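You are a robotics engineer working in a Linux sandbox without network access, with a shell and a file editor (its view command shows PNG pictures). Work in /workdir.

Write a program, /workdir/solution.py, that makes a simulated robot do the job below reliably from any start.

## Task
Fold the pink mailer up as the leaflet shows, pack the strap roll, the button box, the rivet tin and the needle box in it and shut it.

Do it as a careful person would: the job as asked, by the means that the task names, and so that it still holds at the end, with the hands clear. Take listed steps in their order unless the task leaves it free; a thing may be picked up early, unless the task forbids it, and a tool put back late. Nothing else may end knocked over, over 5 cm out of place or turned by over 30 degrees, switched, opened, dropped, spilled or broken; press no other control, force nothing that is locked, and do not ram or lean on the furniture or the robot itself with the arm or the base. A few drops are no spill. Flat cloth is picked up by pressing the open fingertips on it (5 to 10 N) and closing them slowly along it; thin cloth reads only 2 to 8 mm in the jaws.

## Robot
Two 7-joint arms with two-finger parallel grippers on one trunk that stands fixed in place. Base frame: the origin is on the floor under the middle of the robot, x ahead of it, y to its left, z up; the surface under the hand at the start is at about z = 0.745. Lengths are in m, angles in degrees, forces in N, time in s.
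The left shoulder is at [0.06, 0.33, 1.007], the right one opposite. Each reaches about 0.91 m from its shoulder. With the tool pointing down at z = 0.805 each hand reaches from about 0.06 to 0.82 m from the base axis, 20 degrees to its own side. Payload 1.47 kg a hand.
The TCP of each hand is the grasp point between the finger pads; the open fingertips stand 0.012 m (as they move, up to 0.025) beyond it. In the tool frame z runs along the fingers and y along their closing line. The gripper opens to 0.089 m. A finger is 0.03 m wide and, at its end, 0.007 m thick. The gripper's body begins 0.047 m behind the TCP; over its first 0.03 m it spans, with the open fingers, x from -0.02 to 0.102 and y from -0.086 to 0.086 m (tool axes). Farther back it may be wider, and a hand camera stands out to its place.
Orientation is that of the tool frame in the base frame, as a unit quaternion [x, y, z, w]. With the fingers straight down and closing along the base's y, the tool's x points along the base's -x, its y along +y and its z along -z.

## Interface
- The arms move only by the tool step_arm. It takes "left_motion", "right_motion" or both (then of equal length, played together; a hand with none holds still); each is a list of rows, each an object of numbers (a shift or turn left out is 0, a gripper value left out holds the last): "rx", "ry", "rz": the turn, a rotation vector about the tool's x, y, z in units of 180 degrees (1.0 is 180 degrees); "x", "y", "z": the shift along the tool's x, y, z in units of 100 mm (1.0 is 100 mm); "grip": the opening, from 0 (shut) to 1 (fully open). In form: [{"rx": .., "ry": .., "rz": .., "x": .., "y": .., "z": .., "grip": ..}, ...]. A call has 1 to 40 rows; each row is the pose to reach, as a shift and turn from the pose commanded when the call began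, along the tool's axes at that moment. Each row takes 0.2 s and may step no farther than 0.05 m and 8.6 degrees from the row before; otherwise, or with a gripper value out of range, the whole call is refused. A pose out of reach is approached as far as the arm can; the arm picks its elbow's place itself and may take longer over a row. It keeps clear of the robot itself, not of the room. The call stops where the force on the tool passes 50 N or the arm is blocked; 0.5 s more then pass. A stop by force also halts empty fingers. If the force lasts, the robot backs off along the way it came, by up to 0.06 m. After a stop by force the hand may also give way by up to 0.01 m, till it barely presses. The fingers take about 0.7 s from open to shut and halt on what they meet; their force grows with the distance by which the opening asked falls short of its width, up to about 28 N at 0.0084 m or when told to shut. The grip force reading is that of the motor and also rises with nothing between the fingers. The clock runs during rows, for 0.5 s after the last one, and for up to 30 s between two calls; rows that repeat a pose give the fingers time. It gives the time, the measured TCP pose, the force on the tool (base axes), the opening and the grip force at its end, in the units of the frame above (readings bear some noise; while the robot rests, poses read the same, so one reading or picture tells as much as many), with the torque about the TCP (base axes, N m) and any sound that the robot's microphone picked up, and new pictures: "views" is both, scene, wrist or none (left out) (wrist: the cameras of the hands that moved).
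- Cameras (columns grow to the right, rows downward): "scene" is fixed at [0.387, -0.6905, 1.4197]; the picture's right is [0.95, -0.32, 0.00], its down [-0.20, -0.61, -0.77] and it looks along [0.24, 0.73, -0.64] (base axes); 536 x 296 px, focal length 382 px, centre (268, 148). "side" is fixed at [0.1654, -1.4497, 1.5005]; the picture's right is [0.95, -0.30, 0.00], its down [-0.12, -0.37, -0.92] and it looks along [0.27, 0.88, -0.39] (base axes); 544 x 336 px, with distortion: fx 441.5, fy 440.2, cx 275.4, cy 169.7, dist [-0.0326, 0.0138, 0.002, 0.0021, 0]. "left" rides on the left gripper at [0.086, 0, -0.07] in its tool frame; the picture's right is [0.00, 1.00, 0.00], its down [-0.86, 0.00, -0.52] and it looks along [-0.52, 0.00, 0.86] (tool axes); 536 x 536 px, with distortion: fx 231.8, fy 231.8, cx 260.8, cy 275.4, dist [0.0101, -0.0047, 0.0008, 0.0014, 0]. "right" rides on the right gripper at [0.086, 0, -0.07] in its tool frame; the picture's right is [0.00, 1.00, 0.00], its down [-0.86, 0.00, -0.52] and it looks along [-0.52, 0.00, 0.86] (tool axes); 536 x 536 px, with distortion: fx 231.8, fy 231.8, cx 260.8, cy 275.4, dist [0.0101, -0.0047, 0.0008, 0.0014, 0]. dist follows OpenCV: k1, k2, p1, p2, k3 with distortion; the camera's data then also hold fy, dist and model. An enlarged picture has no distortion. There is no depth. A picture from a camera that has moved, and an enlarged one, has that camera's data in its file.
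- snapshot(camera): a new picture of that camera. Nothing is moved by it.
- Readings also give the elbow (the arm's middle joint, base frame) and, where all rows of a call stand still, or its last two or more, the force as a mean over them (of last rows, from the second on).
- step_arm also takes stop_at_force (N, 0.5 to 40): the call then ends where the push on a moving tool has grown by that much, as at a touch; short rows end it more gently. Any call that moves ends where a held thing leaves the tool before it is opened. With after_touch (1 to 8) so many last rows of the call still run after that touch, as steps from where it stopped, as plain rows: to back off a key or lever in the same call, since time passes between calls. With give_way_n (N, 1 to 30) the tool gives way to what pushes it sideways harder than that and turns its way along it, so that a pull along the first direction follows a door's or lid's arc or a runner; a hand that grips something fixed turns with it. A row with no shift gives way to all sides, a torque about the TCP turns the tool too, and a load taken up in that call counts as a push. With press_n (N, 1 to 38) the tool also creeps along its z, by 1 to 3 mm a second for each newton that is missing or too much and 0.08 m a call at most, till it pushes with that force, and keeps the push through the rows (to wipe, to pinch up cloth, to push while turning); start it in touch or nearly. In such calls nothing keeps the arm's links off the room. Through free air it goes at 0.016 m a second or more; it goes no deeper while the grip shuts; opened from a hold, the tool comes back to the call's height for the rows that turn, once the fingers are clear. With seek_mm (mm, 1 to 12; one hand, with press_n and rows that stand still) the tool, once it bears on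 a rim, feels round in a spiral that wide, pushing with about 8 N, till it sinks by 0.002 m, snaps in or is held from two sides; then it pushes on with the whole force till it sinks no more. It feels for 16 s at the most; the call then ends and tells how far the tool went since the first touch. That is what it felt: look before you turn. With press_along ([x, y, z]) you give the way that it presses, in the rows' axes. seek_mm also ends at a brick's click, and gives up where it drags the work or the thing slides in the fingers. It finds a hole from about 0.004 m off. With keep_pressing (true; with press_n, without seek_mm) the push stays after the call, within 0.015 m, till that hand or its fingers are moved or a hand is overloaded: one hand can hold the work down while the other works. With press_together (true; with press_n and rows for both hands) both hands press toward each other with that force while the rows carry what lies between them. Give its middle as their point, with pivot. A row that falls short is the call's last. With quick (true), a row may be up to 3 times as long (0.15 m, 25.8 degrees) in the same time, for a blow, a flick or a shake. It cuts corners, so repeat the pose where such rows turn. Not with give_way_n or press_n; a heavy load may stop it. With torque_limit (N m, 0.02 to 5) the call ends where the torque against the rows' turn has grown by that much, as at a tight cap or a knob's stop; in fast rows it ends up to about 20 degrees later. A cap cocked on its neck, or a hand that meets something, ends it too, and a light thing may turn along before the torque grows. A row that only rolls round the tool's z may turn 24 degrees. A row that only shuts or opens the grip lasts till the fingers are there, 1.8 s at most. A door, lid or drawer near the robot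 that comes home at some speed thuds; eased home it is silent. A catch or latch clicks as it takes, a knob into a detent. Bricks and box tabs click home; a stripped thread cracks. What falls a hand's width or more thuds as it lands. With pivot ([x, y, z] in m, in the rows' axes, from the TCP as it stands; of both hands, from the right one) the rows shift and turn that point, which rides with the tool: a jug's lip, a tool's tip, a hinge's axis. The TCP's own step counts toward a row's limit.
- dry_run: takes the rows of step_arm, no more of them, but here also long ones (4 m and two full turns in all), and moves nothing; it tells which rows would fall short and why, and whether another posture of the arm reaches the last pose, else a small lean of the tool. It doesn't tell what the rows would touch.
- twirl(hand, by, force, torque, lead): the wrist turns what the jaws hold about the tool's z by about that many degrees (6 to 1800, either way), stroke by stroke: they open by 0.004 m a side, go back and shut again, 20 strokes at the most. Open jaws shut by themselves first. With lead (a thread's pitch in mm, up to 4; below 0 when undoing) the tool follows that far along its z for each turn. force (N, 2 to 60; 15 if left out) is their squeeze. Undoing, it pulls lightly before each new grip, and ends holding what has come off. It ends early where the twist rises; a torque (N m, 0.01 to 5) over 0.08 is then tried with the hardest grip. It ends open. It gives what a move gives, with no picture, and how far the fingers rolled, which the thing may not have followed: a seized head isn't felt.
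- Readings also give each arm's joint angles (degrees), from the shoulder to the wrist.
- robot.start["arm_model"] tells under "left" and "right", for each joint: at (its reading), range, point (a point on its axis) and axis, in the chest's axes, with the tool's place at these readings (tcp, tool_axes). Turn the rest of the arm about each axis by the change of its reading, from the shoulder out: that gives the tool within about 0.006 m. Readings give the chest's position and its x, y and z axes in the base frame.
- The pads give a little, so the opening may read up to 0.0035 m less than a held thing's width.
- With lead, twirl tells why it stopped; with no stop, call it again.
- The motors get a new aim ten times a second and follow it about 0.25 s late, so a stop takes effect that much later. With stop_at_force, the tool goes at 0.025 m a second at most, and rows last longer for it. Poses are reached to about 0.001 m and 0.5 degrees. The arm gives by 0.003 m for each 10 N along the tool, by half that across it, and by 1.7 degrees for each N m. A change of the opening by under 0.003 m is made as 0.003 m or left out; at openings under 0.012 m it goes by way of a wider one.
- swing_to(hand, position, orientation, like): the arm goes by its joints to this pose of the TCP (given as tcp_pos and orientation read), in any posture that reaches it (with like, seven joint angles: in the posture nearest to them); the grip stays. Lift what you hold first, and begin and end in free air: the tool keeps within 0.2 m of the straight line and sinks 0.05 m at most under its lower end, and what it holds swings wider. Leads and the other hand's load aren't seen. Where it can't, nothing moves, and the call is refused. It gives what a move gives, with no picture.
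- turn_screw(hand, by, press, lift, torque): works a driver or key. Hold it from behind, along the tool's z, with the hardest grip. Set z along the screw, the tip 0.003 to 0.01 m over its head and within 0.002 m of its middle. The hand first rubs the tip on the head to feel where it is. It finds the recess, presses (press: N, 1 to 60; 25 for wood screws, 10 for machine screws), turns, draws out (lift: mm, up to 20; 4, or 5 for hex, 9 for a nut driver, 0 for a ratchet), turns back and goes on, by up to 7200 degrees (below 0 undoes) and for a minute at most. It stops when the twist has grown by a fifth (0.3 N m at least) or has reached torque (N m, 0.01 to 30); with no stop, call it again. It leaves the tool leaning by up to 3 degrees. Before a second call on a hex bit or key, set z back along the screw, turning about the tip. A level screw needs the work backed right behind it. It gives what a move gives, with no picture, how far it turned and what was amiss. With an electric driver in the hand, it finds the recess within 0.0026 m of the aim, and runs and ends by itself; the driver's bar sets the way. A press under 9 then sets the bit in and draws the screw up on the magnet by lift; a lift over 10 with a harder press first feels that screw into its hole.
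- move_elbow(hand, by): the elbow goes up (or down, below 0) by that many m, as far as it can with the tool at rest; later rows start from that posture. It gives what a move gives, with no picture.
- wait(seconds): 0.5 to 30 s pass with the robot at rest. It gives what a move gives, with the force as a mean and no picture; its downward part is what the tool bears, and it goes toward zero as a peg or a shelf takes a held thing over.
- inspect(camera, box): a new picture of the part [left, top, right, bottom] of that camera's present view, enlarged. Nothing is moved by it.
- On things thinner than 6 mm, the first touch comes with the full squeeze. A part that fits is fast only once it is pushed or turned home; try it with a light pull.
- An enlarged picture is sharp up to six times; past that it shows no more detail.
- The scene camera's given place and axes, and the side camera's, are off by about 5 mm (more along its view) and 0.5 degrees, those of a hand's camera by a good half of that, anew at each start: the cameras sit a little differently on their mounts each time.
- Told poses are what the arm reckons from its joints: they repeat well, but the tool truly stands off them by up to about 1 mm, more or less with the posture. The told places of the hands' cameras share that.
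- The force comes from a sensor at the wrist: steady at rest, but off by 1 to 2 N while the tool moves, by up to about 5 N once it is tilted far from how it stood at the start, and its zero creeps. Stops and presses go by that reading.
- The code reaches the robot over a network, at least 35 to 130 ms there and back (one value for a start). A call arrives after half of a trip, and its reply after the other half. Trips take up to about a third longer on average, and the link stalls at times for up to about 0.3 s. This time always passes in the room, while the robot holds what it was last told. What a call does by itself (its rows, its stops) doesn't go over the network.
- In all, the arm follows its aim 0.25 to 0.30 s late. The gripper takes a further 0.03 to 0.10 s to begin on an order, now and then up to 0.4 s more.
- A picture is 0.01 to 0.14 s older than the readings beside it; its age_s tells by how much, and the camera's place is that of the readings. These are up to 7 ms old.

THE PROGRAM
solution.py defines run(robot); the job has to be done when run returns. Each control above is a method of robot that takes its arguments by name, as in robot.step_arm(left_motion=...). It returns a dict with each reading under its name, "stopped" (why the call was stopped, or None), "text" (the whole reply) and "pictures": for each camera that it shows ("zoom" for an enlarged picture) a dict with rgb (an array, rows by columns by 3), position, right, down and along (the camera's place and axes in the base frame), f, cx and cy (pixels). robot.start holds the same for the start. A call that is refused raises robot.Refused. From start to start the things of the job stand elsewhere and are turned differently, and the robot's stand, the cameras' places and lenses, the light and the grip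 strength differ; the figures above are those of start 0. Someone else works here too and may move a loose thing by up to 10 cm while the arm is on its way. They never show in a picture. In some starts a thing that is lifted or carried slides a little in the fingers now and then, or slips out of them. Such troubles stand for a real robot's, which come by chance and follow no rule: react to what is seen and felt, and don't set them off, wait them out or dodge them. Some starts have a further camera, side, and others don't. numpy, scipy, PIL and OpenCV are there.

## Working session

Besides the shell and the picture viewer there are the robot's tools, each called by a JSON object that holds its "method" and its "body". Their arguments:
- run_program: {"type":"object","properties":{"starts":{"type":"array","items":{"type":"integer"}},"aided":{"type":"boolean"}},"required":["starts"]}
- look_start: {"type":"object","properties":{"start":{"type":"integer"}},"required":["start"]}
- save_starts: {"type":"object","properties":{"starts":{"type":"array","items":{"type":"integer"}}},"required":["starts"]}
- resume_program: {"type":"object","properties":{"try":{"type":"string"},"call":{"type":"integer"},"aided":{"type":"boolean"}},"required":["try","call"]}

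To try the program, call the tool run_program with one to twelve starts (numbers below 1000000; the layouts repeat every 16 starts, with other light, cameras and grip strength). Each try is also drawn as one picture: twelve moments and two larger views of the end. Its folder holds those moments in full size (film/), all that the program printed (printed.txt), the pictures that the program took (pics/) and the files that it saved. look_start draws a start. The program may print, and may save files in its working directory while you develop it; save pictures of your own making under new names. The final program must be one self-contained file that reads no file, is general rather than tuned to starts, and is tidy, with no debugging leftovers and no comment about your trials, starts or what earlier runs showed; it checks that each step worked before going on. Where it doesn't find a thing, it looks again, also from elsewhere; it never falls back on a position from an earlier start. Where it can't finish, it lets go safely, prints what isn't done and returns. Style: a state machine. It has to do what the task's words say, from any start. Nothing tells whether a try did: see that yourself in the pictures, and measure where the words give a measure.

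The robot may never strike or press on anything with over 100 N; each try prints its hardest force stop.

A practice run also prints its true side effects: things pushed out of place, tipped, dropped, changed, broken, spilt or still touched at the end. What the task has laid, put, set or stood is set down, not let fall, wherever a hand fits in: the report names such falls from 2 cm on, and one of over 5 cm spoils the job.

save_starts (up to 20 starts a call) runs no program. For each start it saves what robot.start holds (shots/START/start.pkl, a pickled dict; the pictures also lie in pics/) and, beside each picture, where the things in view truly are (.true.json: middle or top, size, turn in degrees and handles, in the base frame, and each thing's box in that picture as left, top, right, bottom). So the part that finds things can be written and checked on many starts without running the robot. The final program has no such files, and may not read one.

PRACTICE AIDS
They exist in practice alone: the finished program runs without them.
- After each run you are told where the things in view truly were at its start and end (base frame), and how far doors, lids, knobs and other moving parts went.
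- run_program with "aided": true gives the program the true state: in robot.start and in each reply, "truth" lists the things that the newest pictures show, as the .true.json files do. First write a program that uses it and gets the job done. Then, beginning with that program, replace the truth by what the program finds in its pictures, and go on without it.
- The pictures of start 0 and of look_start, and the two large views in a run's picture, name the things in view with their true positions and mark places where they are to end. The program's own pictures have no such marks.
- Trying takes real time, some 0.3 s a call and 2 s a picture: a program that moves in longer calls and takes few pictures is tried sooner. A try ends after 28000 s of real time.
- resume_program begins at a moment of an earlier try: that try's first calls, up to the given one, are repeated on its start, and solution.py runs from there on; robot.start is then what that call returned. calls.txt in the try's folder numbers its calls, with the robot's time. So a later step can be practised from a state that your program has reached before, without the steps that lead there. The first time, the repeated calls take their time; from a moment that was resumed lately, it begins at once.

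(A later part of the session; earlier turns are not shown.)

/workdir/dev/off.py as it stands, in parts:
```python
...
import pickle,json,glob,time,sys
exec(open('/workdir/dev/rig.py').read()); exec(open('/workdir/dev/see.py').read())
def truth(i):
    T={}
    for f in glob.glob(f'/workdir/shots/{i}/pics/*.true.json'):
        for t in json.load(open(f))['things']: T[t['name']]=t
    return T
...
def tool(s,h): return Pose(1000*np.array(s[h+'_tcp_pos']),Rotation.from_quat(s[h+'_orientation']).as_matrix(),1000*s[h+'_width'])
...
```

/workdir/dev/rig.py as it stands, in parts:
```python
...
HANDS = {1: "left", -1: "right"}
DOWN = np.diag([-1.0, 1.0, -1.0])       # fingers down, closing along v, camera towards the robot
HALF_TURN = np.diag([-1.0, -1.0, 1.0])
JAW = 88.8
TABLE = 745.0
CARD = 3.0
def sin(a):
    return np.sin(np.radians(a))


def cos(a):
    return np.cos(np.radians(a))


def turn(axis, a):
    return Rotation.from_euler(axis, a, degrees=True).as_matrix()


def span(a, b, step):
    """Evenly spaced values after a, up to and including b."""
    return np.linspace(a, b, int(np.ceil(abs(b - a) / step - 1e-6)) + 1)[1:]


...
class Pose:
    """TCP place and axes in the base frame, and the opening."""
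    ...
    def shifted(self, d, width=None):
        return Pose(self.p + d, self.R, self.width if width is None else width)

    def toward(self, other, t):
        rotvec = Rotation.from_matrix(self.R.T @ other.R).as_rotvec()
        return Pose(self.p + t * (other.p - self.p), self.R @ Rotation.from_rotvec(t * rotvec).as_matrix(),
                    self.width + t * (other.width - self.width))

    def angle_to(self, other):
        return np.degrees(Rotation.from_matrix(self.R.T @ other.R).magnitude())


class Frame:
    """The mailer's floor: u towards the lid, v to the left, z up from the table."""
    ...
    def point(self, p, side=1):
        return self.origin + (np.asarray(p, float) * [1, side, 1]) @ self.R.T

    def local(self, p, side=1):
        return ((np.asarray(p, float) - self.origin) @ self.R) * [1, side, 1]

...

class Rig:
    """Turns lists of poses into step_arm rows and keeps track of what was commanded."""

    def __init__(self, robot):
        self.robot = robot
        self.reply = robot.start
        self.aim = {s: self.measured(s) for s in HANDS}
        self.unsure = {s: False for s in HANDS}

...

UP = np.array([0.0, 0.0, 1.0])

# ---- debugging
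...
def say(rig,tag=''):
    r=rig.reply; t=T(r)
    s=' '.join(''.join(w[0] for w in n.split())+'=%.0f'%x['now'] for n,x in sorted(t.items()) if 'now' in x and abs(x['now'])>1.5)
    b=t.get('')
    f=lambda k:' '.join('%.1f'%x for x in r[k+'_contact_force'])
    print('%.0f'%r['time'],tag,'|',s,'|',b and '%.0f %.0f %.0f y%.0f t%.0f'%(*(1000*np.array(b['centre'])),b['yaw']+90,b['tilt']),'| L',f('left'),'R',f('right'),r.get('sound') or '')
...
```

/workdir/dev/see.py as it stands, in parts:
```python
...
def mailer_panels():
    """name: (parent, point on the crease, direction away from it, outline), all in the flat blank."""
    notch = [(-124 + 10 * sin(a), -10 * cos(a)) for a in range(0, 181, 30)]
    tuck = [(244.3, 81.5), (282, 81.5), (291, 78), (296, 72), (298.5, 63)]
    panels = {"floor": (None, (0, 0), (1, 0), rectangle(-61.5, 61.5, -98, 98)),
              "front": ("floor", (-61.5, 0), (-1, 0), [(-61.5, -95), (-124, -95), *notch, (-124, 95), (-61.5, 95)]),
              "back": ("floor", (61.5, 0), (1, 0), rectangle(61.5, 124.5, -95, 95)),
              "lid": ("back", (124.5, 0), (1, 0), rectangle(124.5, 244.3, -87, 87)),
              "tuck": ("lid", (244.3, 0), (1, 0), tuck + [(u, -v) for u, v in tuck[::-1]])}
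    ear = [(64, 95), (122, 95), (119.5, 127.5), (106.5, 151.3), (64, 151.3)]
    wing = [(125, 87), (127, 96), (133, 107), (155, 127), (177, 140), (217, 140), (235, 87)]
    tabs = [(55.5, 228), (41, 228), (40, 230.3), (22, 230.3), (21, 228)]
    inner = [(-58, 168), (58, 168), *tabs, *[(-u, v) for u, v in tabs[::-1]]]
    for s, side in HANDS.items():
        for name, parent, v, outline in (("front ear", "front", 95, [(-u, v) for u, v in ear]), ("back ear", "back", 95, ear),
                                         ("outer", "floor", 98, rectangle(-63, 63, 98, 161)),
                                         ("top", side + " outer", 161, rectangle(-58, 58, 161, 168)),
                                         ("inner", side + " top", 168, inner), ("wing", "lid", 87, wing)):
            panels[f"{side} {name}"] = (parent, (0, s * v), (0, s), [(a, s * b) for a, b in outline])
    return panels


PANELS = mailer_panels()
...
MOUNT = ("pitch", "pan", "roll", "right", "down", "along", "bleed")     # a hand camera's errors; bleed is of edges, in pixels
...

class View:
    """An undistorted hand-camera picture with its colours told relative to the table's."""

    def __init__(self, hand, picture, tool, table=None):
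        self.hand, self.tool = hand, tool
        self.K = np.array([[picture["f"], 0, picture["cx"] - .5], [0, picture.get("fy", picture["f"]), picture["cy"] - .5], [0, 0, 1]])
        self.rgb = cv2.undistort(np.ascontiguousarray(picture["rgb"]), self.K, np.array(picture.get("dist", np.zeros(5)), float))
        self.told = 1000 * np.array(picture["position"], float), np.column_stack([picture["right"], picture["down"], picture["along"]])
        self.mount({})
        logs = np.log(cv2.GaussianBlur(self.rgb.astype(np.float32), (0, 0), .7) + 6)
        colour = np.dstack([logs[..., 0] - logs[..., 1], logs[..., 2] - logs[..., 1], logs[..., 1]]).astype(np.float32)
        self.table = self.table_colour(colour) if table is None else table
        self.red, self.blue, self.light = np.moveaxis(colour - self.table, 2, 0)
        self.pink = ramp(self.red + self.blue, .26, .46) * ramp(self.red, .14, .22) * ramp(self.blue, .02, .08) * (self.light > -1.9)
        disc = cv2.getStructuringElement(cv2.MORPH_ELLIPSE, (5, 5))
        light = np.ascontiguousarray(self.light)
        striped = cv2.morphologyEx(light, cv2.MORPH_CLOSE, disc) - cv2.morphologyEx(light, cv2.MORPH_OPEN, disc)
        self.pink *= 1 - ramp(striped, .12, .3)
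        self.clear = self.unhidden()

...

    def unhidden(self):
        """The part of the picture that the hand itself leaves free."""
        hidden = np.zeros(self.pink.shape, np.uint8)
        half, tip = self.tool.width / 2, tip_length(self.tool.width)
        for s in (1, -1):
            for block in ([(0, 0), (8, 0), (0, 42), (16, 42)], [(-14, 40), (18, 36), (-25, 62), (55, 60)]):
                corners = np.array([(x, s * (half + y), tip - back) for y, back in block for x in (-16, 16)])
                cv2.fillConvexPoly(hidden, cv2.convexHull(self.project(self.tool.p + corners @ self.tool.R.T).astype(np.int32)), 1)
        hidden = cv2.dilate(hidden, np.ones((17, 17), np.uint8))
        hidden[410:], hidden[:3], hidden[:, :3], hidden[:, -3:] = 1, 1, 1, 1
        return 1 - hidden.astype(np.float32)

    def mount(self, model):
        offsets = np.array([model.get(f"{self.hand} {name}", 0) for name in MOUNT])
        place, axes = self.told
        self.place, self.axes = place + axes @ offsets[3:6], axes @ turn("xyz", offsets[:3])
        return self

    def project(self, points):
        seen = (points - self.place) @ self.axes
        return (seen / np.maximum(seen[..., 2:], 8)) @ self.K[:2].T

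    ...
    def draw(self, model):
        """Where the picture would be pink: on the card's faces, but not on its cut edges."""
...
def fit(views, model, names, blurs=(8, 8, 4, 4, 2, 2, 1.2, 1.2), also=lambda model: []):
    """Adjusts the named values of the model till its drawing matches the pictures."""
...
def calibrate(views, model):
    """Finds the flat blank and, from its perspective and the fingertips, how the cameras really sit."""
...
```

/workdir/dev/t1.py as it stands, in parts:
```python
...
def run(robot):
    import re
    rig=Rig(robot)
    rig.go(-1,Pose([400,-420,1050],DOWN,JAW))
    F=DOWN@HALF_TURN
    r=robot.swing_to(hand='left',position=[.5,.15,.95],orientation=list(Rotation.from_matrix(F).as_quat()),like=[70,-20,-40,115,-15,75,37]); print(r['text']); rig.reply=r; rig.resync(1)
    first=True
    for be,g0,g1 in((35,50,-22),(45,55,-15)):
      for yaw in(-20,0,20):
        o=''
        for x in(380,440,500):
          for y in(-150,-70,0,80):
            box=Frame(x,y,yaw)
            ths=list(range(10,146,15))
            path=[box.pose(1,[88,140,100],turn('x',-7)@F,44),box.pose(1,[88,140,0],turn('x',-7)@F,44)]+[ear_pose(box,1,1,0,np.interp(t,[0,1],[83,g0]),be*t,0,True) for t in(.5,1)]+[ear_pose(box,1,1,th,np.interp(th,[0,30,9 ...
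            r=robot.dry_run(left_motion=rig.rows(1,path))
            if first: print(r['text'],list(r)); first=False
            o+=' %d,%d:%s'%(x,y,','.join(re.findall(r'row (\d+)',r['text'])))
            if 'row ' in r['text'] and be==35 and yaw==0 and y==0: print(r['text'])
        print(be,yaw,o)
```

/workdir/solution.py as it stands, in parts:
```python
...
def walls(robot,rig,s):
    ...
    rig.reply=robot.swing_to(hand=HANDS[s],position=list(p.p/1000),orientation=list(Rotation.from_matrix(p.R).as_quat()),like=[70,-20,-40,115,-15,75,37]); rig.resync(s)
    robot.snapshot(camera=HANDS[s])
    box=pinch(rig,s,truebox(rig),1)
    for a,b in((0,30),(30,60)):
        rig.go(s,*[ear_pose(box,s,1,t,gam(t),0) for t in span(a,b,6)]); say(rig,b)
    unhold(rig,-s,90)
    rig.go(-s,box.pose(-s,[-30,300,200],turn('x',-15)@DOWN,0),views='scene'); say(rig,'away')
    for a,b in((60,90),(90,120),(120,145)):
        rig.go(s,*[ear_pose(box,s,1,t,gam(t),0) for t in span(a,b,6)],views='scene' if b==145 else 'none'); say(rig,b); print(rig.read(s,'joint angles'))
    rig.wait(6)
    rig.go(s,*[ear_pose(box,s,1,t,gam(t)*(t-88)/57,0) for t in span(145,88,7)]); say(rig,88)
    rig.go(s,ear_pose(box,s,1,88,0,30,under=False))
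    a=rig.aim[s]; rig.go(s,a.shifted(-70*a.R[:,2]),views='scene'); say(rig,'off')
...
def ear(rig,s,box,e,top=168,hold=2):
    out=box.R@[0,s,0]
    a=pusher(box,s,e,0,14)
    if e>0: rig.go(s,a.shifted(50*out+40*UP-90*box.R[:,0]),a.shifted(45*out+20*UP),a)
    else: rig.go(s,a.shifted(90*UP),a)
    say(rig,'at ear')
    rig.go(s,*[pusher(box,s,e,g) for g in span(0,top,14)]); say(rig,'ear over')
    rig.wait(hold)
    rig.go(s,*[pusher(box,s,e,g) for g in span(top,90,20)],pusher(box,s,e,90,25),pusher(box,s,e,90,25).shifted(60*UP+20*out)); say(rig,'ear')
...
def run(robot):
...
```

View /tmp/m.png

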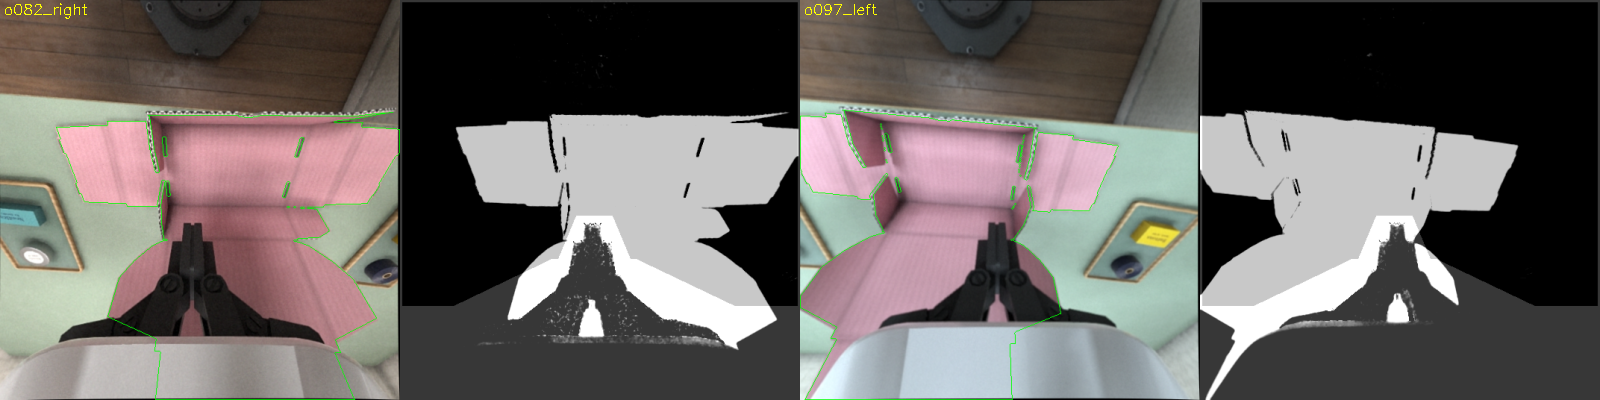

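```bash
cd /workdir; mkdir -p dev/old; cp dev/rig.py dev/sk*.py dev/t?.py dev/old/; python3 - <<'E'
s=open('dev/rig.py').read()
a=s.index('class Rig:')
s=s[:a].replace('JAW = 88.8','UP = np.array([0.0, 0.0, 1.0])\nJAW = 88.8').replace('z=745.0','z=TABLE')+'''class Trouble(Exception):
    """A step did not turn out as it should."""


class Rig:
    """Turns lists of poses into step_arm rows and keeps track of what was commanded."""

    def __init__(self, robot):
        self.robot = robot
        self.reply = robot.start
        self.aim = {s: self.measured(s) for s in HANDS}
        self.unsure = {s: False for s in HANDS}
        self.heard = ""

    def read(self, side, name):
        return np.array(self.reply[HANDS[side] + "_" + name], float)

    def measured(self, side):
        return Pose(1000 * self.read(side, "tcp_pos"), Rotation.from_quat(self.read(side, "orientation")).as_matrix(),
                    1000 * self.read(side, "width"))

    def force(self, side):
        return self.read(side, "contact_force")

    def resync(self, side):
        now = self.measured(side)
        self.aim[side] = Pose(now.p, now.R, self.aim[side].width)

    def dense(self, side, waypoints, step, swing):
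        poses, last = [], self.aim[side]
        for goal in waypoints:
            count = max(1, np.linalg.norm(goal.p - last.p) / step, last.angle_to(goal) / swing)
            poses += [last.toward(goal, t) for t in span(0, 1, 1 / np.ceil(count))]
            last = goal
        return poses

    def rows(self, side, poses):
        start, rows = self.aim[side], []
        for pose in poses:
            shift = start.R.T @ (pose.p - start.p) / 100
            rotvec = Rotation.from_matrix(start.R.T @ pose.R).as_rotvec() / np.pi
            values = [*shift, *rotvec, np.clip(pose.width / JAW, 0, 1)]
            rows.append(dict(zip(("x", "y", "z", "rx", "ry", "rz", "grip"), map(float, values))))
        return rows

    def call(self, chunk, options):
        """One step_arm call; tells what kept it from its last row, if anything."""
        self.reply = self.robot.step_arm(**{HANDS[s] + "_motion": self.rows(s, poses) for s, poses in chunk.items()}, **options)
        self.heard += str(self.reply.get("sound") or "")
        short = self.reply["stopped"] or " ".join(line for line in self.reply["text"].split("\\n") if "out of reach" in line)
        for s, poses in chunk.items():
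            self.aim[s] = poses[-1]
            if short or "press_n" in options:
                self.resync(s)
                self.unsure[s] = True
            elif self.unsure[s] and np.linalg.norm(self.force(s)) < 1.5:
                self.resync(s)
                self.unsure[s] = False
        if short and "stop_at_force" not in options: print("   SHORT", short[:230])  # dbg
        return short

    def move(self, paths, step=45, swing=8.3, slack=6, **options):
        """Plays {side: waypoints}. With stop_at_force it tells whether something was touched."""
        todo = {s: self.dense(s, way, step, swing) for s, way in paths.items()}
        length = max(map(len, todo.values()))
        todo = {s: poses + poses[-1:] * (length - len(poses)) for s, poses in todo.items()}
        if swing > 8.6:
            options["quick"] = True
        for _ in range(length // 40 + 6):
            short = self.call({s: poses[:40] for s, poses in todo.items()}, options)
            if "as much as was asked" in short:
                return True
            if "passed its limit" in short or "blocked" in short:
                raise Trouble("a hand ran into something")
            done = int(re.search(r"row (\\d+)", short).group(1)) - 1 if "left the tool" in short else 40
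            if done >= len(next(iter(todo.values()))):
                if short and any(np.linalg.norm(self.aim[s].p - poses[-1].p) > slack or self.aim[s].angle_to(poses[-1]) > 1.5 * slack
                                 for s, poses in todo.items()):
                    raise Trouble("a pose is out of reach")
                return False
            todo = {s: self.dense(s, poses[done:], step, swing) for s, poses in todo.items()}
            length = max(map(len, todo.values()))
            todo = {s: poses + poses[-1:] * (length - len(poses)) for s, poses in todo.items()}
        raise Trouble("a move kept being stopped")

    def go(self, side, *waypoints, **options):
        return self.move({side: waypoints}, **options)

    def travel(self, paths):
        """A brisk move through free air."""
        self.move(paths, step=60, swing=18, slack=25)

    def press(self, side, direction, newtons, waypoints, **options):
        along = [float(x) for x in self.aim[side].R.T @ direction]
        self.go(side, *waypoints, press_n=newtons, press_along=along, slack=np.inf, **options)

    def wait(self, seconds):
        self.reply = self.robot.wait(seconds=seconds)

    def shortfall(self, side, waypoints):
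        """By how much, in mm and degrees, the arm would miss these poses."""
        text = self.robot.dry_run(**{HANDS[side] + "_motion": self.rows(side, waypoints)})["text"]
        print("   dry", side, text[:400].replace("\\n", " "))  # dbg
        misses = [1000 * float(m) + float(a) for m, a in re.findall(r"short by ([\\d.]+) m and ([\\d.]+) deg", text)]
        return max(misses, default=0)
'''
s='import re\n\n'+s
open('dev/rig.py','w').write(s)

s=open('dev/see.py').read()
s=s.replace('def __init__(self, hand, picture, tool, table=None):','def __init__(self, hand, picture, tool, table=None, other=None):')
s=s.replace('self.clear = self.unhidden()','self.clear = self.unhidden(other)').replace('def unhidden(self):','def unhidden(self, other):').replace('that the hand itself leaves free','that this hand and the other arm, given as balls, leave free')
s=s.replace('''        hidden = cv2.dilate(hidden''','''        for centre, radius in other or ():
            if (centre - self.place) @ self.axes[:, 2] > radius / 2:
                ball = centre + radius * BALL
                cv2.fillConvexPoly(hidden, cv2.convexHull(np.clip(self.project(ball), -3e3, 3e3).astype(np.int32)), 1)
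        hidden = cv2.dilate(hidden''')
s=s.replace('''

class View:''','''
BALL = np.array([(cos(a) * cos(b), sin(a) * cos(b), sin(b)) for a in range(0, 360, 30) for b in range(-90, 91, 30)])


def arm_balls(tool, elbow):
    """Balls that cover a hand and its forearm."""
    spots = [((0, s * (tool.width / 2 + 3), z), 16) for s in (1, -1) for z in (12, -4)]
    spots += [((0, s * y, z), r) for s in (1, -1) for y, z, r in ((12 + tool.width / 2, -30, 22), (25 + tool.width / 4, -60, 32), (25, -100, 45))]
    spots += [((88, 0, -80), 26), ((55, 0, -105), 26), ((0, 0, -150), 55), ((0, 0, -200), 58)]
    wrist = tool.p - 260 * tool.R[:, 2]
    return [(tool.p + tool.R @ at, r) for at, r in spots] + [(wrist + t * (elbow - wrist), 65) for t in np.linspace(0, 1, 8)]


class View:''',1).replace('finger\n\nBALL','finger\nBALL')
s+='''

def mismatch(views, model):
    """The share of the drawn mailer that the pictures don't bear out, and the reverse."""
    drawn = [view.draw(model) * view.clear for view in views]
    wrong = sum(cv2.erode(np.abs(d - view.pink * view.clear), np.ones((3, 3))).sum() for d, view in zip(drawn, views))
    return wrong / (sum(d.sum() for d in drawn) + 1)


# ---------------------------------------------------------------- the table from above

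CELL = 3.0
GRID = np.dstack(np.meshgrid(np.arange(120, 960, CELL), np.arange(-750, 750, CELL), indexing="ij"))


def from_above(views, layer, z=TABLE + CARD):
    """Map of a picture layer on a level plane, and of where that plane is seen."""
    total, seen = 0, 0
    for view in views:
        pixels = view.project(np.dstack([GRID, np.full(GRID.shape[:2], z)])).astype(np.float32)
        total = total + cv2.remap((layer(view) * view.clear).astype(np.float32), pixels, None, cv2.INTER_LINEAR)
        seen = seen + cv2.remap(view.clear, pixels, None, cv2.INTER_LINEAR)
    return total / np.maximum(seen, 1e-3), seen > .5


def find_blank(views):
    """Rough place of the flat blank, or None."""
    pink, seen = from_above(views, lambda view: view.pink)
    votes, best = np.where(seen, 2 * pink - 1, 0).astype(np.float32), (0.45, None)
    for yaw in range(-180, 180, 5):
        stencil = np.zeros((221, 221), np.float32)
        for *_, outline in PANELS.values():
            corners = np.array(outline) @ turn("z", yaw)[:2, :2].T / CELL + 110
            cv2.fillPoly(stencil, [np.round(corners[:, ::-1]).astype(np.int32)], 1)
        score = cv2.filter2D(votes, -1, stencil / stencil.sum(), borderType=cv2.BORDER_CONSTANT)
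        if score.max() > best[0]:
            x, y = GRID[np.unravel_index(score.argmax(), score.shape)]
            best = (score.max(), {"x": x, "y": y, "yaw": yaw})
    return best[1]


def find_table_edge(views):
    green, _ = from_above(views, lambda view: (np.abs(view.red) < .09) & (np.abs(view.blue) < .09) & (view.light > -.6), TABLE)
    green = cv2.morphologyEx((green > .5).astype(np.uint8), cv2.MORPH_OPEN, np.ones((5, 5), np.uint8))
    columns = green.any(axis=0) & (np.abs(GRID[0, :, 1]) < 450)
    return np.percentile(GRID[green.argmax(axis=0), 0, 0][columns], 20)


def find_tray_rims(views, edge):
    rim, _ = from_above(views, lambda view: (view.red - view.blue > .3) & (view.red > .1) & (view.light > -.8), TABLE + 10)
    count, labels, stats, _ = cv2.connectedComponentsWithStats(((rim > .45) & (GRID[..., 0] > edge + 15)).astype(np.uint8))
    return GRID[(labels > 0) & (stats[labels, cv2.CC_STAT_AREA] > 15)]


def work_place(model, edge, rims):
    """Where to fold: square to the robot, within easy reach, with room for a finger beside both flaps."""
    x = max(edge + 72, 440)
    ends = np.array([(u, s * v, 0) for s in (1, -1) for u, v in ((-58, 230), (-30, 230), (0, 230), (30, 230), (58, 230), (120, 150), (200, 141))])

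    def room(y, t):
        at = Frame(*((1 - t) * np.array([model["x"], model["y"], model["yaw"]]) + t * np.array([x, y, 0])))
        return np.linalg.norm(at.point(ends)[:, None, :2] - rims, axis=2).min(initial=99)

    def merit(y):
        return min(room(y, 1) - 12, min(room(y, t) for t in (.2, .4, .6, .8)), 25) - .04 * abs(y)
    return Frame(x, max(model["y"] + np.arange(-60, 61, 3), key=merit), 0)
'''
open('dev/see.py','w').write(s)
E
cat > /tmp/d.py <<'E'
exec(open('/workdir/dev/off.py').read())
for i in range(16):
    b=truth(i)['pink mailer']; s=start(i); t0=time.time()
    V=[View(h,s['pictures'][h],tool(s,h),None,arm_balls(tool(s,o),1000*np.array(s[o+'_elbow']))) for h,o in(('left','right'),('right','left'))]
    m=find_blank(V); m0=dict(m); m=calibrate(V,fit(V,m,['x','y','yaw'],(8,4,4))); e=find_table_edge(V); r=find_tray_rims(V,e); w=work_place(m,e,r)
    l=w.local(np.column_stack([r,r[:,0]*0])); l=l[abs(l[:,0])<60]
    print(i,b['centre'][:2],b['yaw']+90,'%.1f %.1f %.1f'%(m['x'],m['y'],m['yaw']),'mis %.3f'%mismatch(V,m),'edge',e,len(r),w.origin.round(),l[l[:,1]>0,1].min(initial=999).round(),l[l[:,1]<0,1].max(initial=-999).round(),'%.1f'%(time.time()-t0))
E
python3 /tmp/d.py
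```

```text
0 [0.556, 0.065] 0.0 555.0 63.8 -0.6 mis 0.007 edge 396.0 1327 [468.  67. 745.] 269.0 -268.0 2.3
1 [0.422, 0.03] 5.0 421.0 28.7 4.5 mis 0.019 edge 246.0 3131 [440.  23. 745.] 265.0 -266.0 2.7
2 [0.436, 0.052] -17.0 433.7 52.2 -16.6 mis 0.009 edge 297.0 1992 [440.  19. 745.] 293.0 -271.0 2.6
3 [0.449, -0.065] 33.0 447.7 -64.1 33.0 mis 0.016 edge 297.0 2477 [440. -82. 745.] 265.0 -260.0 2.7
4 [0.556, -0.031] 5.0 554.8 -31.4 5.1 mis 0.009 edge 399.0 1269 [471. -58. 745.] 283.0 -287.0 2.1
5 [0.588, 0.014] -2.0 585.9 17.1 -0.8 mis 0.002 edge 396.0 730 [468.  17. 745.] 322.0 -266.0 2.2
6 [0.579, -0.148] -9.0 579.8 -148.9 -8.9 mis 0.024 edge 399.0 1212 [ 471. -131.  745.] 254.0 -259.0 2.2
7 [0.524, -0.024] 10.0 523.8 -23.6 10.3 mis 0.010 edge 348.0 1254 [440. -18. 745.] 270.0 -267.0 2.3
8 [0.445, -0.045] -14.0 443.5 -45.9 -13.7 mis 0.021 edge 297.0 2456 [440. -19. 745.] 250.0 -260.0 2.5
9 [0.522, 0.032] -29.0 521.7 31.6 -29.2 mis 0.015 edge 348.0 1394 [440.  17. 745.] 274.0 -269.0 2.2
10 [0.395, 0.012] -7.0 394.1 10.8 -7.4 mis 0.026 edge 249.0 3409 [440.  14. 745.] 256.0 -254.0 2.3
11 [0.476, -0.126] -21.0 475.8 -125.6 -20.8 mis 0.025 edge 297.0 2511 [ 440. -111.  745.] 270.0 -309.0 2.3
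12 [0.487, 0.047] 14.0 484.7 46.6 13.9 mis 0.007 edge 297.0 1778 [440.  71. 745.] 280.0 -278.0 2.4
13 [0.485, -0.081] 19.0 486.2 -82.4 19.1 mis 0.001 edge 351.0 1085 [440. -55. 745.] 271.0 -302.0 2.3
14 [0.564, 0.084] 23.0 563.4 85.6 22.8 mis 0.000 edge 399.0 1169 [471.  62. 745.] 268.0 -260.0 2.2
15 [0.553, 0.03] 8.0 552.3 30.6 8.3 mis 0.001 edge 399.0 1330 [471.  10. 745.] 344.0 -274.0 2.2
```

```bash
cd /workdir; sed -i 's/for yaw in range(-180, 180, 5):/for yaw in range(-66, 67, 6):/' dev/see.py; cat > dev/job1.py <<'E'


# ---------------------------------------------------------------- hand poses
# All are written for the left hand; s is +1 for it and -1 for the right, e is -1 at the front wall and +1 at the back.

WALLS = {-1: "front", 1: "back"}


def leaning(lean=0, tilt=0, roll=0):
    """Fingers down, with the wrist leant outwards and tilted towards the robot, after a roll of the camera inwards."""
    return turn("y", -tilt) @ turn("x", -lean) @ turn("z", roll) @ DOWN


def ear_grip(box, s, e, wall, ear, width=0, under=True):
    """Jaws slantwise on the corner of a wall's ear; when open, the lower pad lies against it."""
    up_wall, off_wall = np.array([e * cos(wall), 0, sin(wall)]), np.array([-e * sin(wall), 0, cos(wall)])
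    outward = np.array([0, 1.0, 0])
    along, normal = cos(ear) * outward + sin(ear) * off_wall, cos(ear) * off_wall - sin(ear) * outward
    z = -(cos(35) * along + sin(35) * up_wall)
    R = np.column_stack([np.cross(-normal, z), -normal, z]) @ (HALF_TURN if e > 0 else np.eye(3))
    offset = max(width - CARD, 0) / 2 if under else 0
    return box.pose(s, np.array([e * 61.5, 95, CARD / 2]) + 34 * (up_wall + along) + offset * normal, R, width)


def wall_fold(box, s, e, start, end):
    """Poses that swing a wall by its ear, which is bent so that the hand stays clear of table and card."""
    return [ear_grip(box, s, e, a, np.interp(a, [0, 30, 90, 145], [50, 35, 10, -22])) for a in span(start, end, 6)]


def edge_pad(box, s, u, v, z, roll=0):
    """The outer pad of the open jaws, ready to push on the cut edge of a flap."""
    return box.pose(s, [u, v, z], leaning(3.5, roll=roll), 76, -1 if roll else 1)


def ear_pusher(box, s, e, wall, ear, gap=0):
    """Shut fingers against the outside of an ear."""
    lean = np.interp(ear, [60, 90, 135], [48, 35, 15]) if e > 0 else 15
    tilt = np.interp(ear, [30, 90], [0, 15]) if e > 0 else np.interp(ear, [90, 150], [0, -8])
    off = 15 * abs(cos(ear)) + 7 * abs(sin(ear)) + CARD / 2 + gap
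    hinge = np.array([e * (64 + 22 * cos(wall)), 95])
    spot = hinge + 36 * np.array([-e * sin(ear), cos(ear)]) + off * np.array([e * cos(ear), sin(ear)])
    return box.pose(s, [*spot, 15 + 7 * sin(lean)], leaning(lean, tilt), 0)


def side_chain(outer, top, reach):
    """Place (v, z) that far along the inner wall, with both upper creases bent by top."""
    way = lambda a: np.array([cos(a), sin(a)])
    return np.array([98, CARD / 2]) + 63 * way(outer) + 7 * way(outer + top) + reach * way(outer + 2 * top)


# ---------------------------------------------------------------- the job

class Job:
    """Each state is a method that returns the name of the next one, or raises Trouble."""

    def __init__(self, robot):
        self.robot, self.rig = robot, Rig(robot)
        self.model, self.tables = {}, {}
        self.loose = []             # creases whose angles are fitted at every look
        self.goal = None
        self.holder = None
        self.rolled = {s: False for s in HANDS}

    @property
    def box(self):
        return Frame(self.model["x"], self.model["y"], self.model["yaw"])

    # ---- looking

    def view(self, s, reply=None):
        hand = HANDS[s]
        picture = (reply or self.robot.snapshot(camera=hand))["pictures"][hand]
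        self.last = picture  # dbg
        other = arm_balls(self.rig.measured(-s), 1000 * self.rig.read(-s, "elbow"))
        view = View(hand, picture, self.rig.measured(s), self.tables.get(hand), other).mount(self.model)
        self.tables[hand] = view.table
        return view

    def look(self, *sides):
        """Brings the model up to date; searches about if the mailer is not where it was."""
        views, place = [self.view(s) for s in sides], ["x", "y", "yaw"]
        model = fit(views, fit(views, self.model, place, (8, 4)), place + self.loose, (6, 4, 3, 2, 1.5))
        if mismatch(views, model) > .1:
            guesses = [{**self.model, "x": self.model["x"] + dx, "y": self.model["y"] + dy} for dx in (-70, 0, 70) for dy in (-70, 0, 70)]
            guesses = [fit(views, guess, place, (24, 24, 16, 16, 8, 8)) for guess in guesses]
            model = min(guesses + [model], key=lambda guess: mismatch(views, guess))
            model = fit(views, model, place + self.loose, (6, 4, 3, 2, 1.5))
        self.seen(views, model)  # dbg
        if mismatch(views, model) > .25:
            raise Trouble("the mailer does not look as it should")
        self.model = model
        return views

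    def loosen(self, angles):
        self.model.update(angles)
        self.loose += [name for name in angles if name not in self.loose]

    def fix(self, angles):
        self.model.update(angles)
        self.loose = [name for name in self.loose if name not in angles]

    # ---- small skills

    def hover(self, s, u=-20, v=200, z=150, width=0):
        return self.box.pose(s, [u, v, z], DOWN, width)

    def roll_hand(self, s, rolled):
        """Half a turn of the wrist, beside the box."""
        if self.rolled[s] != rolled:
            angles = (180, 120, 60, 0)[::-1 if rolled else 1]
            self.rig.travel({s: [self.box.pose(s, [-55, 235, 175], leaning(roll=a), 76) for a in angles]})
            self.rolled[s] = rolled

    def hold(self, s, u, v, lean=0):
        """Presses the floor down with shut fingers and keeps pressing."""
        at = lambda z: self.box.pose(s, [u, v, z + 7 * sin(lean)], leaning(lean), 0)
        high = self.box.local(self.rig.aim[s].p)[2] > 100
        self.rig.go(s, *[at(90)] * int(high), at(9))
        if not self.rig.go(s, at(-4), step=3, stop_at_force=3):
            raise Trouble("the floor was not felt")
        self.rig.press(s, -UP, 20, [self.rig.aim[s]] * 4, keep_pressing=True)
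        self.holder = s
        self.say("hold")  # dbg

    def release(self, rise=120):
        s, self.holder = self.holder, None
        if s:
            self.rig.resync(s)
            self.rig.go(s, self.rig.aim[s].shifted(rise * UP))

    def lift_by_edge(self, s, u, path, roll=0):
        """Pushes a pad on the cut edge of a flat flap and carries the edge along the path of (v, z)."""
        box, rig, v = self.box, self.rig, path[0][0]
        inward = box.R @ [0, -s, 0]
        rig.go(s, edge_pad(box, s, u, v + 6, 45, roll), edge_pad(box, s, u, v + 6, 6, roll))
        rig.go(s, edge_pad(box, s, u, v + 6, -3, roll), step=2, stop_at_force=2)
        if box.local(rig.aim[s].p - edge_pad(box, s, u, v, 0, roll).p + box.origin)[2] > 2:
            raise Trouble("the finger did not reach the table beside the flap")
        rig.press(s, inward, 4, [rig.aim[s].shifted(-.5 * UP)] * 5)
        start = rig.aim[s]
        print("   edge", (box.local(start.p, s) - box.local(edge_pad(box, s, u, v, 0, roll).p, s)).round(1))  # dbg
        chord = np.array(path[-1]) - path[0]
        radial = (chord[1] * inward + chord[0] * UP) / np.linalg.norm(chord)
        rig.press(s, radial, 4, [start.shifted((v - a) * inward + (z - path[0][1]) * UP) for a, z in path[1:]])
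        self.say("lifted")  # dbg
        return start

    def pinch_ear(self, s, e):
        """Raises the ear off the table, forks it and shuts the jaws on it."""
        box, rig = self.box, self.rig
        outward = box.R @ [0, s, 0]
        self.lift_by_edge(s, e * 88, [(95 + 56.5 * cos(a), 56.5 * sin(a)) for a in np.linspace(0, 52, 9)], 180 * (e > 0))
        rig.go(s, rig.aim[s].shifted(40 * outward), step=15)
        fork = ear_grip(box, s, e, 0, 50, 40)
        rig.go(s, fork.shifted(55 * outward + 10 * UP), fork.shifted(52 * outward - 11 * UP))
        rig.go(s, fork.shifted(18 * outward - 11 * UP), fork, step=10)
        rig.go(s, *[ear_grip(box, s, e, 0, 50, width) for width in (30, 20, 13, 0, 0)])
        self.say("pinch %.1f" % rig.measured(s).width)  # dbg
        if not 1.8 < rig.measured(s).width < 5.5:
            raise Trouble("the ear is not between the pads")

    def finish_wall(self, s, e, start):
        """Folds the held wall far past upright, so that the crease sets, and lets go of it standing."""
        box, rig = self.box, self.rig
        rig.go(s, *wall_fold(box, s, e, start, 145), slack=12)
        self.say("over " + str(rig.read(s, "joint angles")))  # dbg
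        rig.wait(5)
        back = [ear_grip(box, s, e, a, np.interp(a, [88, 116, 145], [0, -2, -22])) for a in span(145, 88, 7)]
        rig.go(s, *back, ear_grip(box, s, e, 88, 0, 30, under=False))
        rig.go(s, rig.aim[s].shifted(-70 * rig.aim[s].R[:, 2]))
        self.loosen({WALLS[e]: 83, f"left {WALLS[e]} ear": 0, f"right {WALLS[e]} ear": 0})
        self.say("off")  # dbg

    # ---- states

    def survey(self):
        views = [self.view(s, self.robot.start if self.rig.reply is self.robot.start else None) for s in HANDS]
        found = find_blank(views)
        if not found:
            self.rig.travel({s: [Frame(460, 0, 0).pose(s, [0, 160, 300], DOWN, JAW)] for s in HANDS})
            raise Trouble("the flat mailer is not in sight")
        self.model = fit(views, found, ["x", "y", "yaw"], (8, 4, 4))
        square = Frame(self.model["x"], self.model["y"], 0)
        self.rig.travel({s: [square.pose(s, [25, 150, 200], leaning(roll=15), JAW)] * 2 for s in HANDS})
        near = self.look(*HANDS)
        views += near
        self.model = calibrate(views if mismatch(views, self.model) < .06 else near, self.model)
        self.seen(near, self.model)  # dbg
        views = [view.mount(self.model) for view in views]
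        edge = find_table_edge(views)
        self.goal = work_place(self.model, edge, find_tray_rims(views, edge))
        print("   goal", self.goal.origin, edge, [round(self.model[h + " " + n], 1) for h in HANDS.values() for n in MOUNT])  # dbg
        return "front_wall"

    def front_wall(self):
        rig, box, goal = self.rig, self.box, self.goal

        def awkwardness(s):
            way = [edge_pad(box, s, -88, 157, 60), edge_pad(box, s, -88, 157, 0), ear_grip(box, s, -1, 0, 50), *wall_fold(goal, s, -1, -6, 145)[::2]]
            return rig.shortfall(s, way) + s * (.01 * goal.origin[1] - .03 * box.yaw)
        s = self.worker = min(HANDS, key=awkwardness)
        rig.travel({s: [edge_pad(box, s, -88, 157, 110)], -s: [box.pose(-s, [25, 75, 110], leaning(15), 0)]})
        self.look(s)
        self.hold(-s, 25, 50, 15)
        self.pinch_ear(s, -1)
        self.release(25)
        rig.move({s: [ear_grip(goal, s, -1, 0, 50)], -s: [goal.pose(-s, [25, 50, 28], leaning(15), 0)]}, step=15, swing=4)
        self.model.update(x=goal.origin[0], y=goal.origin[1], yaw=goal.yaw)
        self.hold(-s, 25, 50, 15)
        self.finish_wall(s, -1, 0)
        rig.travel({s: [self.hover(s, -40, 200, 175, 76)]})
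        self.look(s)
        if self.model["front"] < 60:
            raise Trouble("the front wall is not up")
        return "back_wall"

    def back_wall(self):
        rig, s = self.rig, self.worker
        if s * self.model["y"] < -100 and self.model["x"] > 455:
            s = self.worker = -s
            self.release()
            rig.travel({s: [self.hover(s, -40, 200, 175, 76)], -s: [self.hover(-s, 25, 80, 130)]})
            self.hold(-s, 25, 50, 15)
        self.roll_hand(s, True)
        rig.travel({s: [edge_pad(self.box, s, 88, 157, 110, 180)] * 2})
        self.look(s)
        self.pinch_ear(s, 1)
        rig.go(s, *wall_fold(self.box, s, 1, 0, 60))
        self.release(90)
        rig.travel({-s: [self.box.pose(-s, [-30, 290, 190], leaning(15), 0)]})
        self.finish_wall(s, 1, 60)
        rig.travel({s: [rig.aim[s].shifted(self.box.R @ [0, 70 * s, 10])]})
        self.roll_hand(s, False)
        self.loosen({"lid": 0})
        rig.travel({s: [self.hover(s, -30, 190, 150)], -s: [self.hover(-s, -10, 42, 150)] * 2})
        self.look(-s)
        if self.model["back"] < 60:
            raise Trouble("the back wall is not up")
        return "ears"

    def turn_ear(self, s, e):
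        box, rig, wall = self.box, self.rig, self.model[WALLS[e]]
        name = f"{HANDS[s]} {WALLS[e]} ear"
        begin = min(self.model[name], 70)
        outward, ready = box.R @ [0, s, 0], ear_pusher(box, s, e, wall, begin, 18)
        if e > 0:
            rig.travel({s: [ready.shifted(55 * outward + 45 * UP - 90 * box.R[:, 0]), ready.shifted(50 * outward + 20 * UP)]})
        else:
            rig.travel({s: [ready.shifted(90 * UP)]})
        rig.go(s, ready, *[ear_pusher(box, s, e, wall, a) for a in span(begin, 168, 14)])
        self.say("ear over")  # dbg
        rig.wait(1)
        clear = ear_pusher(box, s, e, wall, 90, 25)
        rig.go(s, *[ear_pusher(box, s, e, wall, a) for a in span(168, 90, 20)], clear, clear.shifted(60 * UP + 20 * outward))
        self.model[name] = 90

    def ears(self):
        for s in (self.worker, -self.worker):
            if self.holder != -s:
                self.release()
                self.rig.travel({s: [self.hover(s, -30, 190, 150)], -s: [self.hover(-s, -10, 42, 150)] * 2})
                self.hold(-s, -5, 42)
            for e in WALLS:
                self.turn_ear(s, e)
            self.rig.travel({s: [self.hover(s, -10, 170, 140, 76)] * 2})
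            self.look(s)
            if min(self.model[f"{HANDS[s]} {wall} ear"] for wall in WALLS.values()) < 70:
                raise Trouble("an ear is not turned in")
        return "sides"

    def roll_side(self, s):
        rig, box, hand = self.rig, self.box, HANDS[s]
        path = [side_chain(a, min(.85 * a, 8), 60) for a in np.linspace(0, 56, 13)]
        start = self.lift_by_edge(s, 0, path)
        rig.go(s, *[edge_pad(box, s, 0, v + 1, z - 2) for v, z in path[-2:5:-1]], edge_pad(box, s, 0, 228, 70), step=15)
        self.loosen({hand + " outer": 28, hand + " top": 3, hand + " inner": 3})
        rig.go(s, edge_pad(box, s, 0, 230, 130), edge_pad(box, s, 0, 230, 130))
        self.look(s)
        outer, top = self.model[hand + " outer"], (self.model[hand + " top"] + self.model[hand + " inner"]) / 2
        if outer + top < 18:
            raise Trouble("the side flap did not come up")

        def finger(v, z, lean, width):
            return box.pose(s, [0, v, z], leaning(lean), width, -1)

        def on_face(outer, top, reach, lean, width=None):
            heading = outer + 2 * top
            v, z = side_chain(outer, top, reach) + CARD / 2 * np.array([sin(heading), -cos(heading)])
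            v += np.interp(heading, [120, 180, 240], [9, 4, 0])
            return finger(v, z, lean, width or 102 - v)

        v, z = side_chain(outer, top, 60)
        rig.go(s, finger(v + 28, 125, 0, 30), finger(v + 28, z - 20, 0, 30))
        way = []
        for a in np.linspace(outer, max(outer, 48), 4):
            (v, z), lean = side_chain(a, np.interp(a, [outer, outer + 15], [top, 9]), 60), np.interp(a, [outer, outer + 20], [0, 15])
            way.append(finger(v + 12 - 18 * np.tan(np.radians(lean)), z - 20, lean, 40))
        rig.go(s, *way, step=15)
        self.say("48")  # dbg
        rig.go(s, *[on_face(a, 9, 40, 20, 52) for a in (60, 70, 80, 90)], step=15, views="wrist")
        self.say("90")  # dbg
        rig.go(s, *[on_face(90, t, 38, 20, 52) for t in (16, 23, 30)], step=15)
        self.say("t30")  # dbg
        rig.go(s, *[on_face(90, t, 36, 18, 52) for t in (37, 45)], step=15, views="wrist")
        self.say("t45")  # dbg
        for t, lean in ((53, 13), (61, 8), (69, 3), (77, 0), (84, 0)):
            rig.go(s, on_face(90, t, 35, lean), step=5, views="wrist" if t == 69 else "none")
            self.say("t%d w %.1f" % (t, rig.measured(s).width))  # dbg
        rig.go(s, *[box.pose(s, [0, 94.5, 28], DOWN, 6)] * 2)
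        self.say("squeeze w %.1f" % rig.measured(s).width)  # dbg
        self.fix({hand + " outer": 90, hand + " top": 90, hand + " inner": 90, "front": 90, "back": 90, hand + " front ear": 90, hand + " back ear": 90})

    def sides(self):
        s = -self.holder
        self.roll_side(s)
        self.rig.go(s, self.box.pose(s, [0, 94.5, 28], DOWN, 40), self.box.pose(s, [0, 110, 130], DOWN, 40), views="both")
        self.say("open")  # dbg
        return "done"
E
cat > dev/dbg.py <<'E'


# ---- debugging
def _T(r):
    return {t['name'].replace('pink mailer','').strip():t for t in r.get('truth',[])}
def _ab(n): return ''.join(w[0] for w in n.replace(' wall','').replace('wall ','').replace('lid wing','wing').replace(' flap','').split())
def _say(self,tag=''):
    r=self.rig.reply; t=_T(r)
    s=' '.join(_ab(n)+'=%.0f'%x['now'] for n,x in sorted(t.items()) if 'now' in x and abs(x['now'])>1.5)
    b=t.get('')
    f=lambda k:' '.join('%.1f'%x for x in r[k+'_contact_force'])
    print('%.0f'%r['time'],tag,'|',s,'|',b and '%.0f %.0f %.0f y%.0f t%.0f'%(*(1000*np.array(b['centre'])),b['yaw']+90,b['tilt']) or '','| L',f('left'),'R',f('right'),self.rig.heard); self.rig.heard=''
def _seen(self,views,m):
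    self.say('SEEN %.1f %.1f y%.1f %s mis %.2f'%(m['x'],m['y'],m['yaw'],' '.join(_ab(n)+'=%.0f'%m[n] for n in sorted(self.loose)),mismatch(views,m)))
    import pickle
    self.count=getattr(self,'count',0)+1
    for v in views:
        im=v.rgb[...,::-1].copy(); cs,_=cv2.findContours((v.draw(m)>.5).astype(np.uint8),cv2.RETR_LIST,cv2.CHAIN_APPROX_NONE); cv2.drawContours(im,cs,-1,(0,255,0),1)
        cv2.imwrite('fit%02d_%s.jpg'%(self.count,v.hand),(im*(.7+.3*v.clear[...,None])).astype(np.uint8))
Job.say=_say; Job.seen=_seen
_view=Job.view
def _view2(self,s,reply=None):
    if reply is None:
        reply=self.robot.snapshot(camera=HANDS[s])
        if 'truth' in reply: self.rig.reply={**self.rig.reply,'truth':reply['truth']}
    return _view(self,s,reply)
Job.view=_view2
def _dump(job):
    print('STATE',repr(dict(model={k:round(float(v),2) for k,v in job.model.items()},tables={k:[round(float(x),3) for x in v] for k,v in job.tables.items()},loose=job.loose,holder=job.holder,worker=getattr(job,'worker',1))))
def _load(job,d):
    for k,v in d.items(): setattr(job,k,v)
    job.tables={k:np.array(v,np.float32) for k,v in job.tables.items()}
def drive(robot,state='survey',until='done',init=None,dump=False):
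    job=Job(robot)
    if init: _load(job,init)
    try:
        while state not in(until,'done'):
            print('==',state,'%.1f'%job.rig.reply['time'])
            if dump: _dump(job)
            state=getattr(job,state)()
    except Trouble as e:
        print('TROUBLE',e); job.say()
        for c in('left','right','scene'): robot.snapshot(camera=c)
    _dump(job)
    return job
E
cat > dev/mk.sh <<'E'
#!/bin/bash
# mk.sh 'python body of run()'
cd /workdir; cat dev/rig.py dev/see.py dev/job?.py dev/dbg.py > solution.py; printf '\n\ndef run(robot):\n    %s\n' "$1" >> solution.py; python3 -c "import ast;ast.parse(open('solution.py').read())"; python3 -m pyflakes solution.py 2>/dev/null | head
E
chmod +x dev/mk.sh; dev/mk.sh "drive(robot,until='back_wall')"
```

```text
(no output)
```

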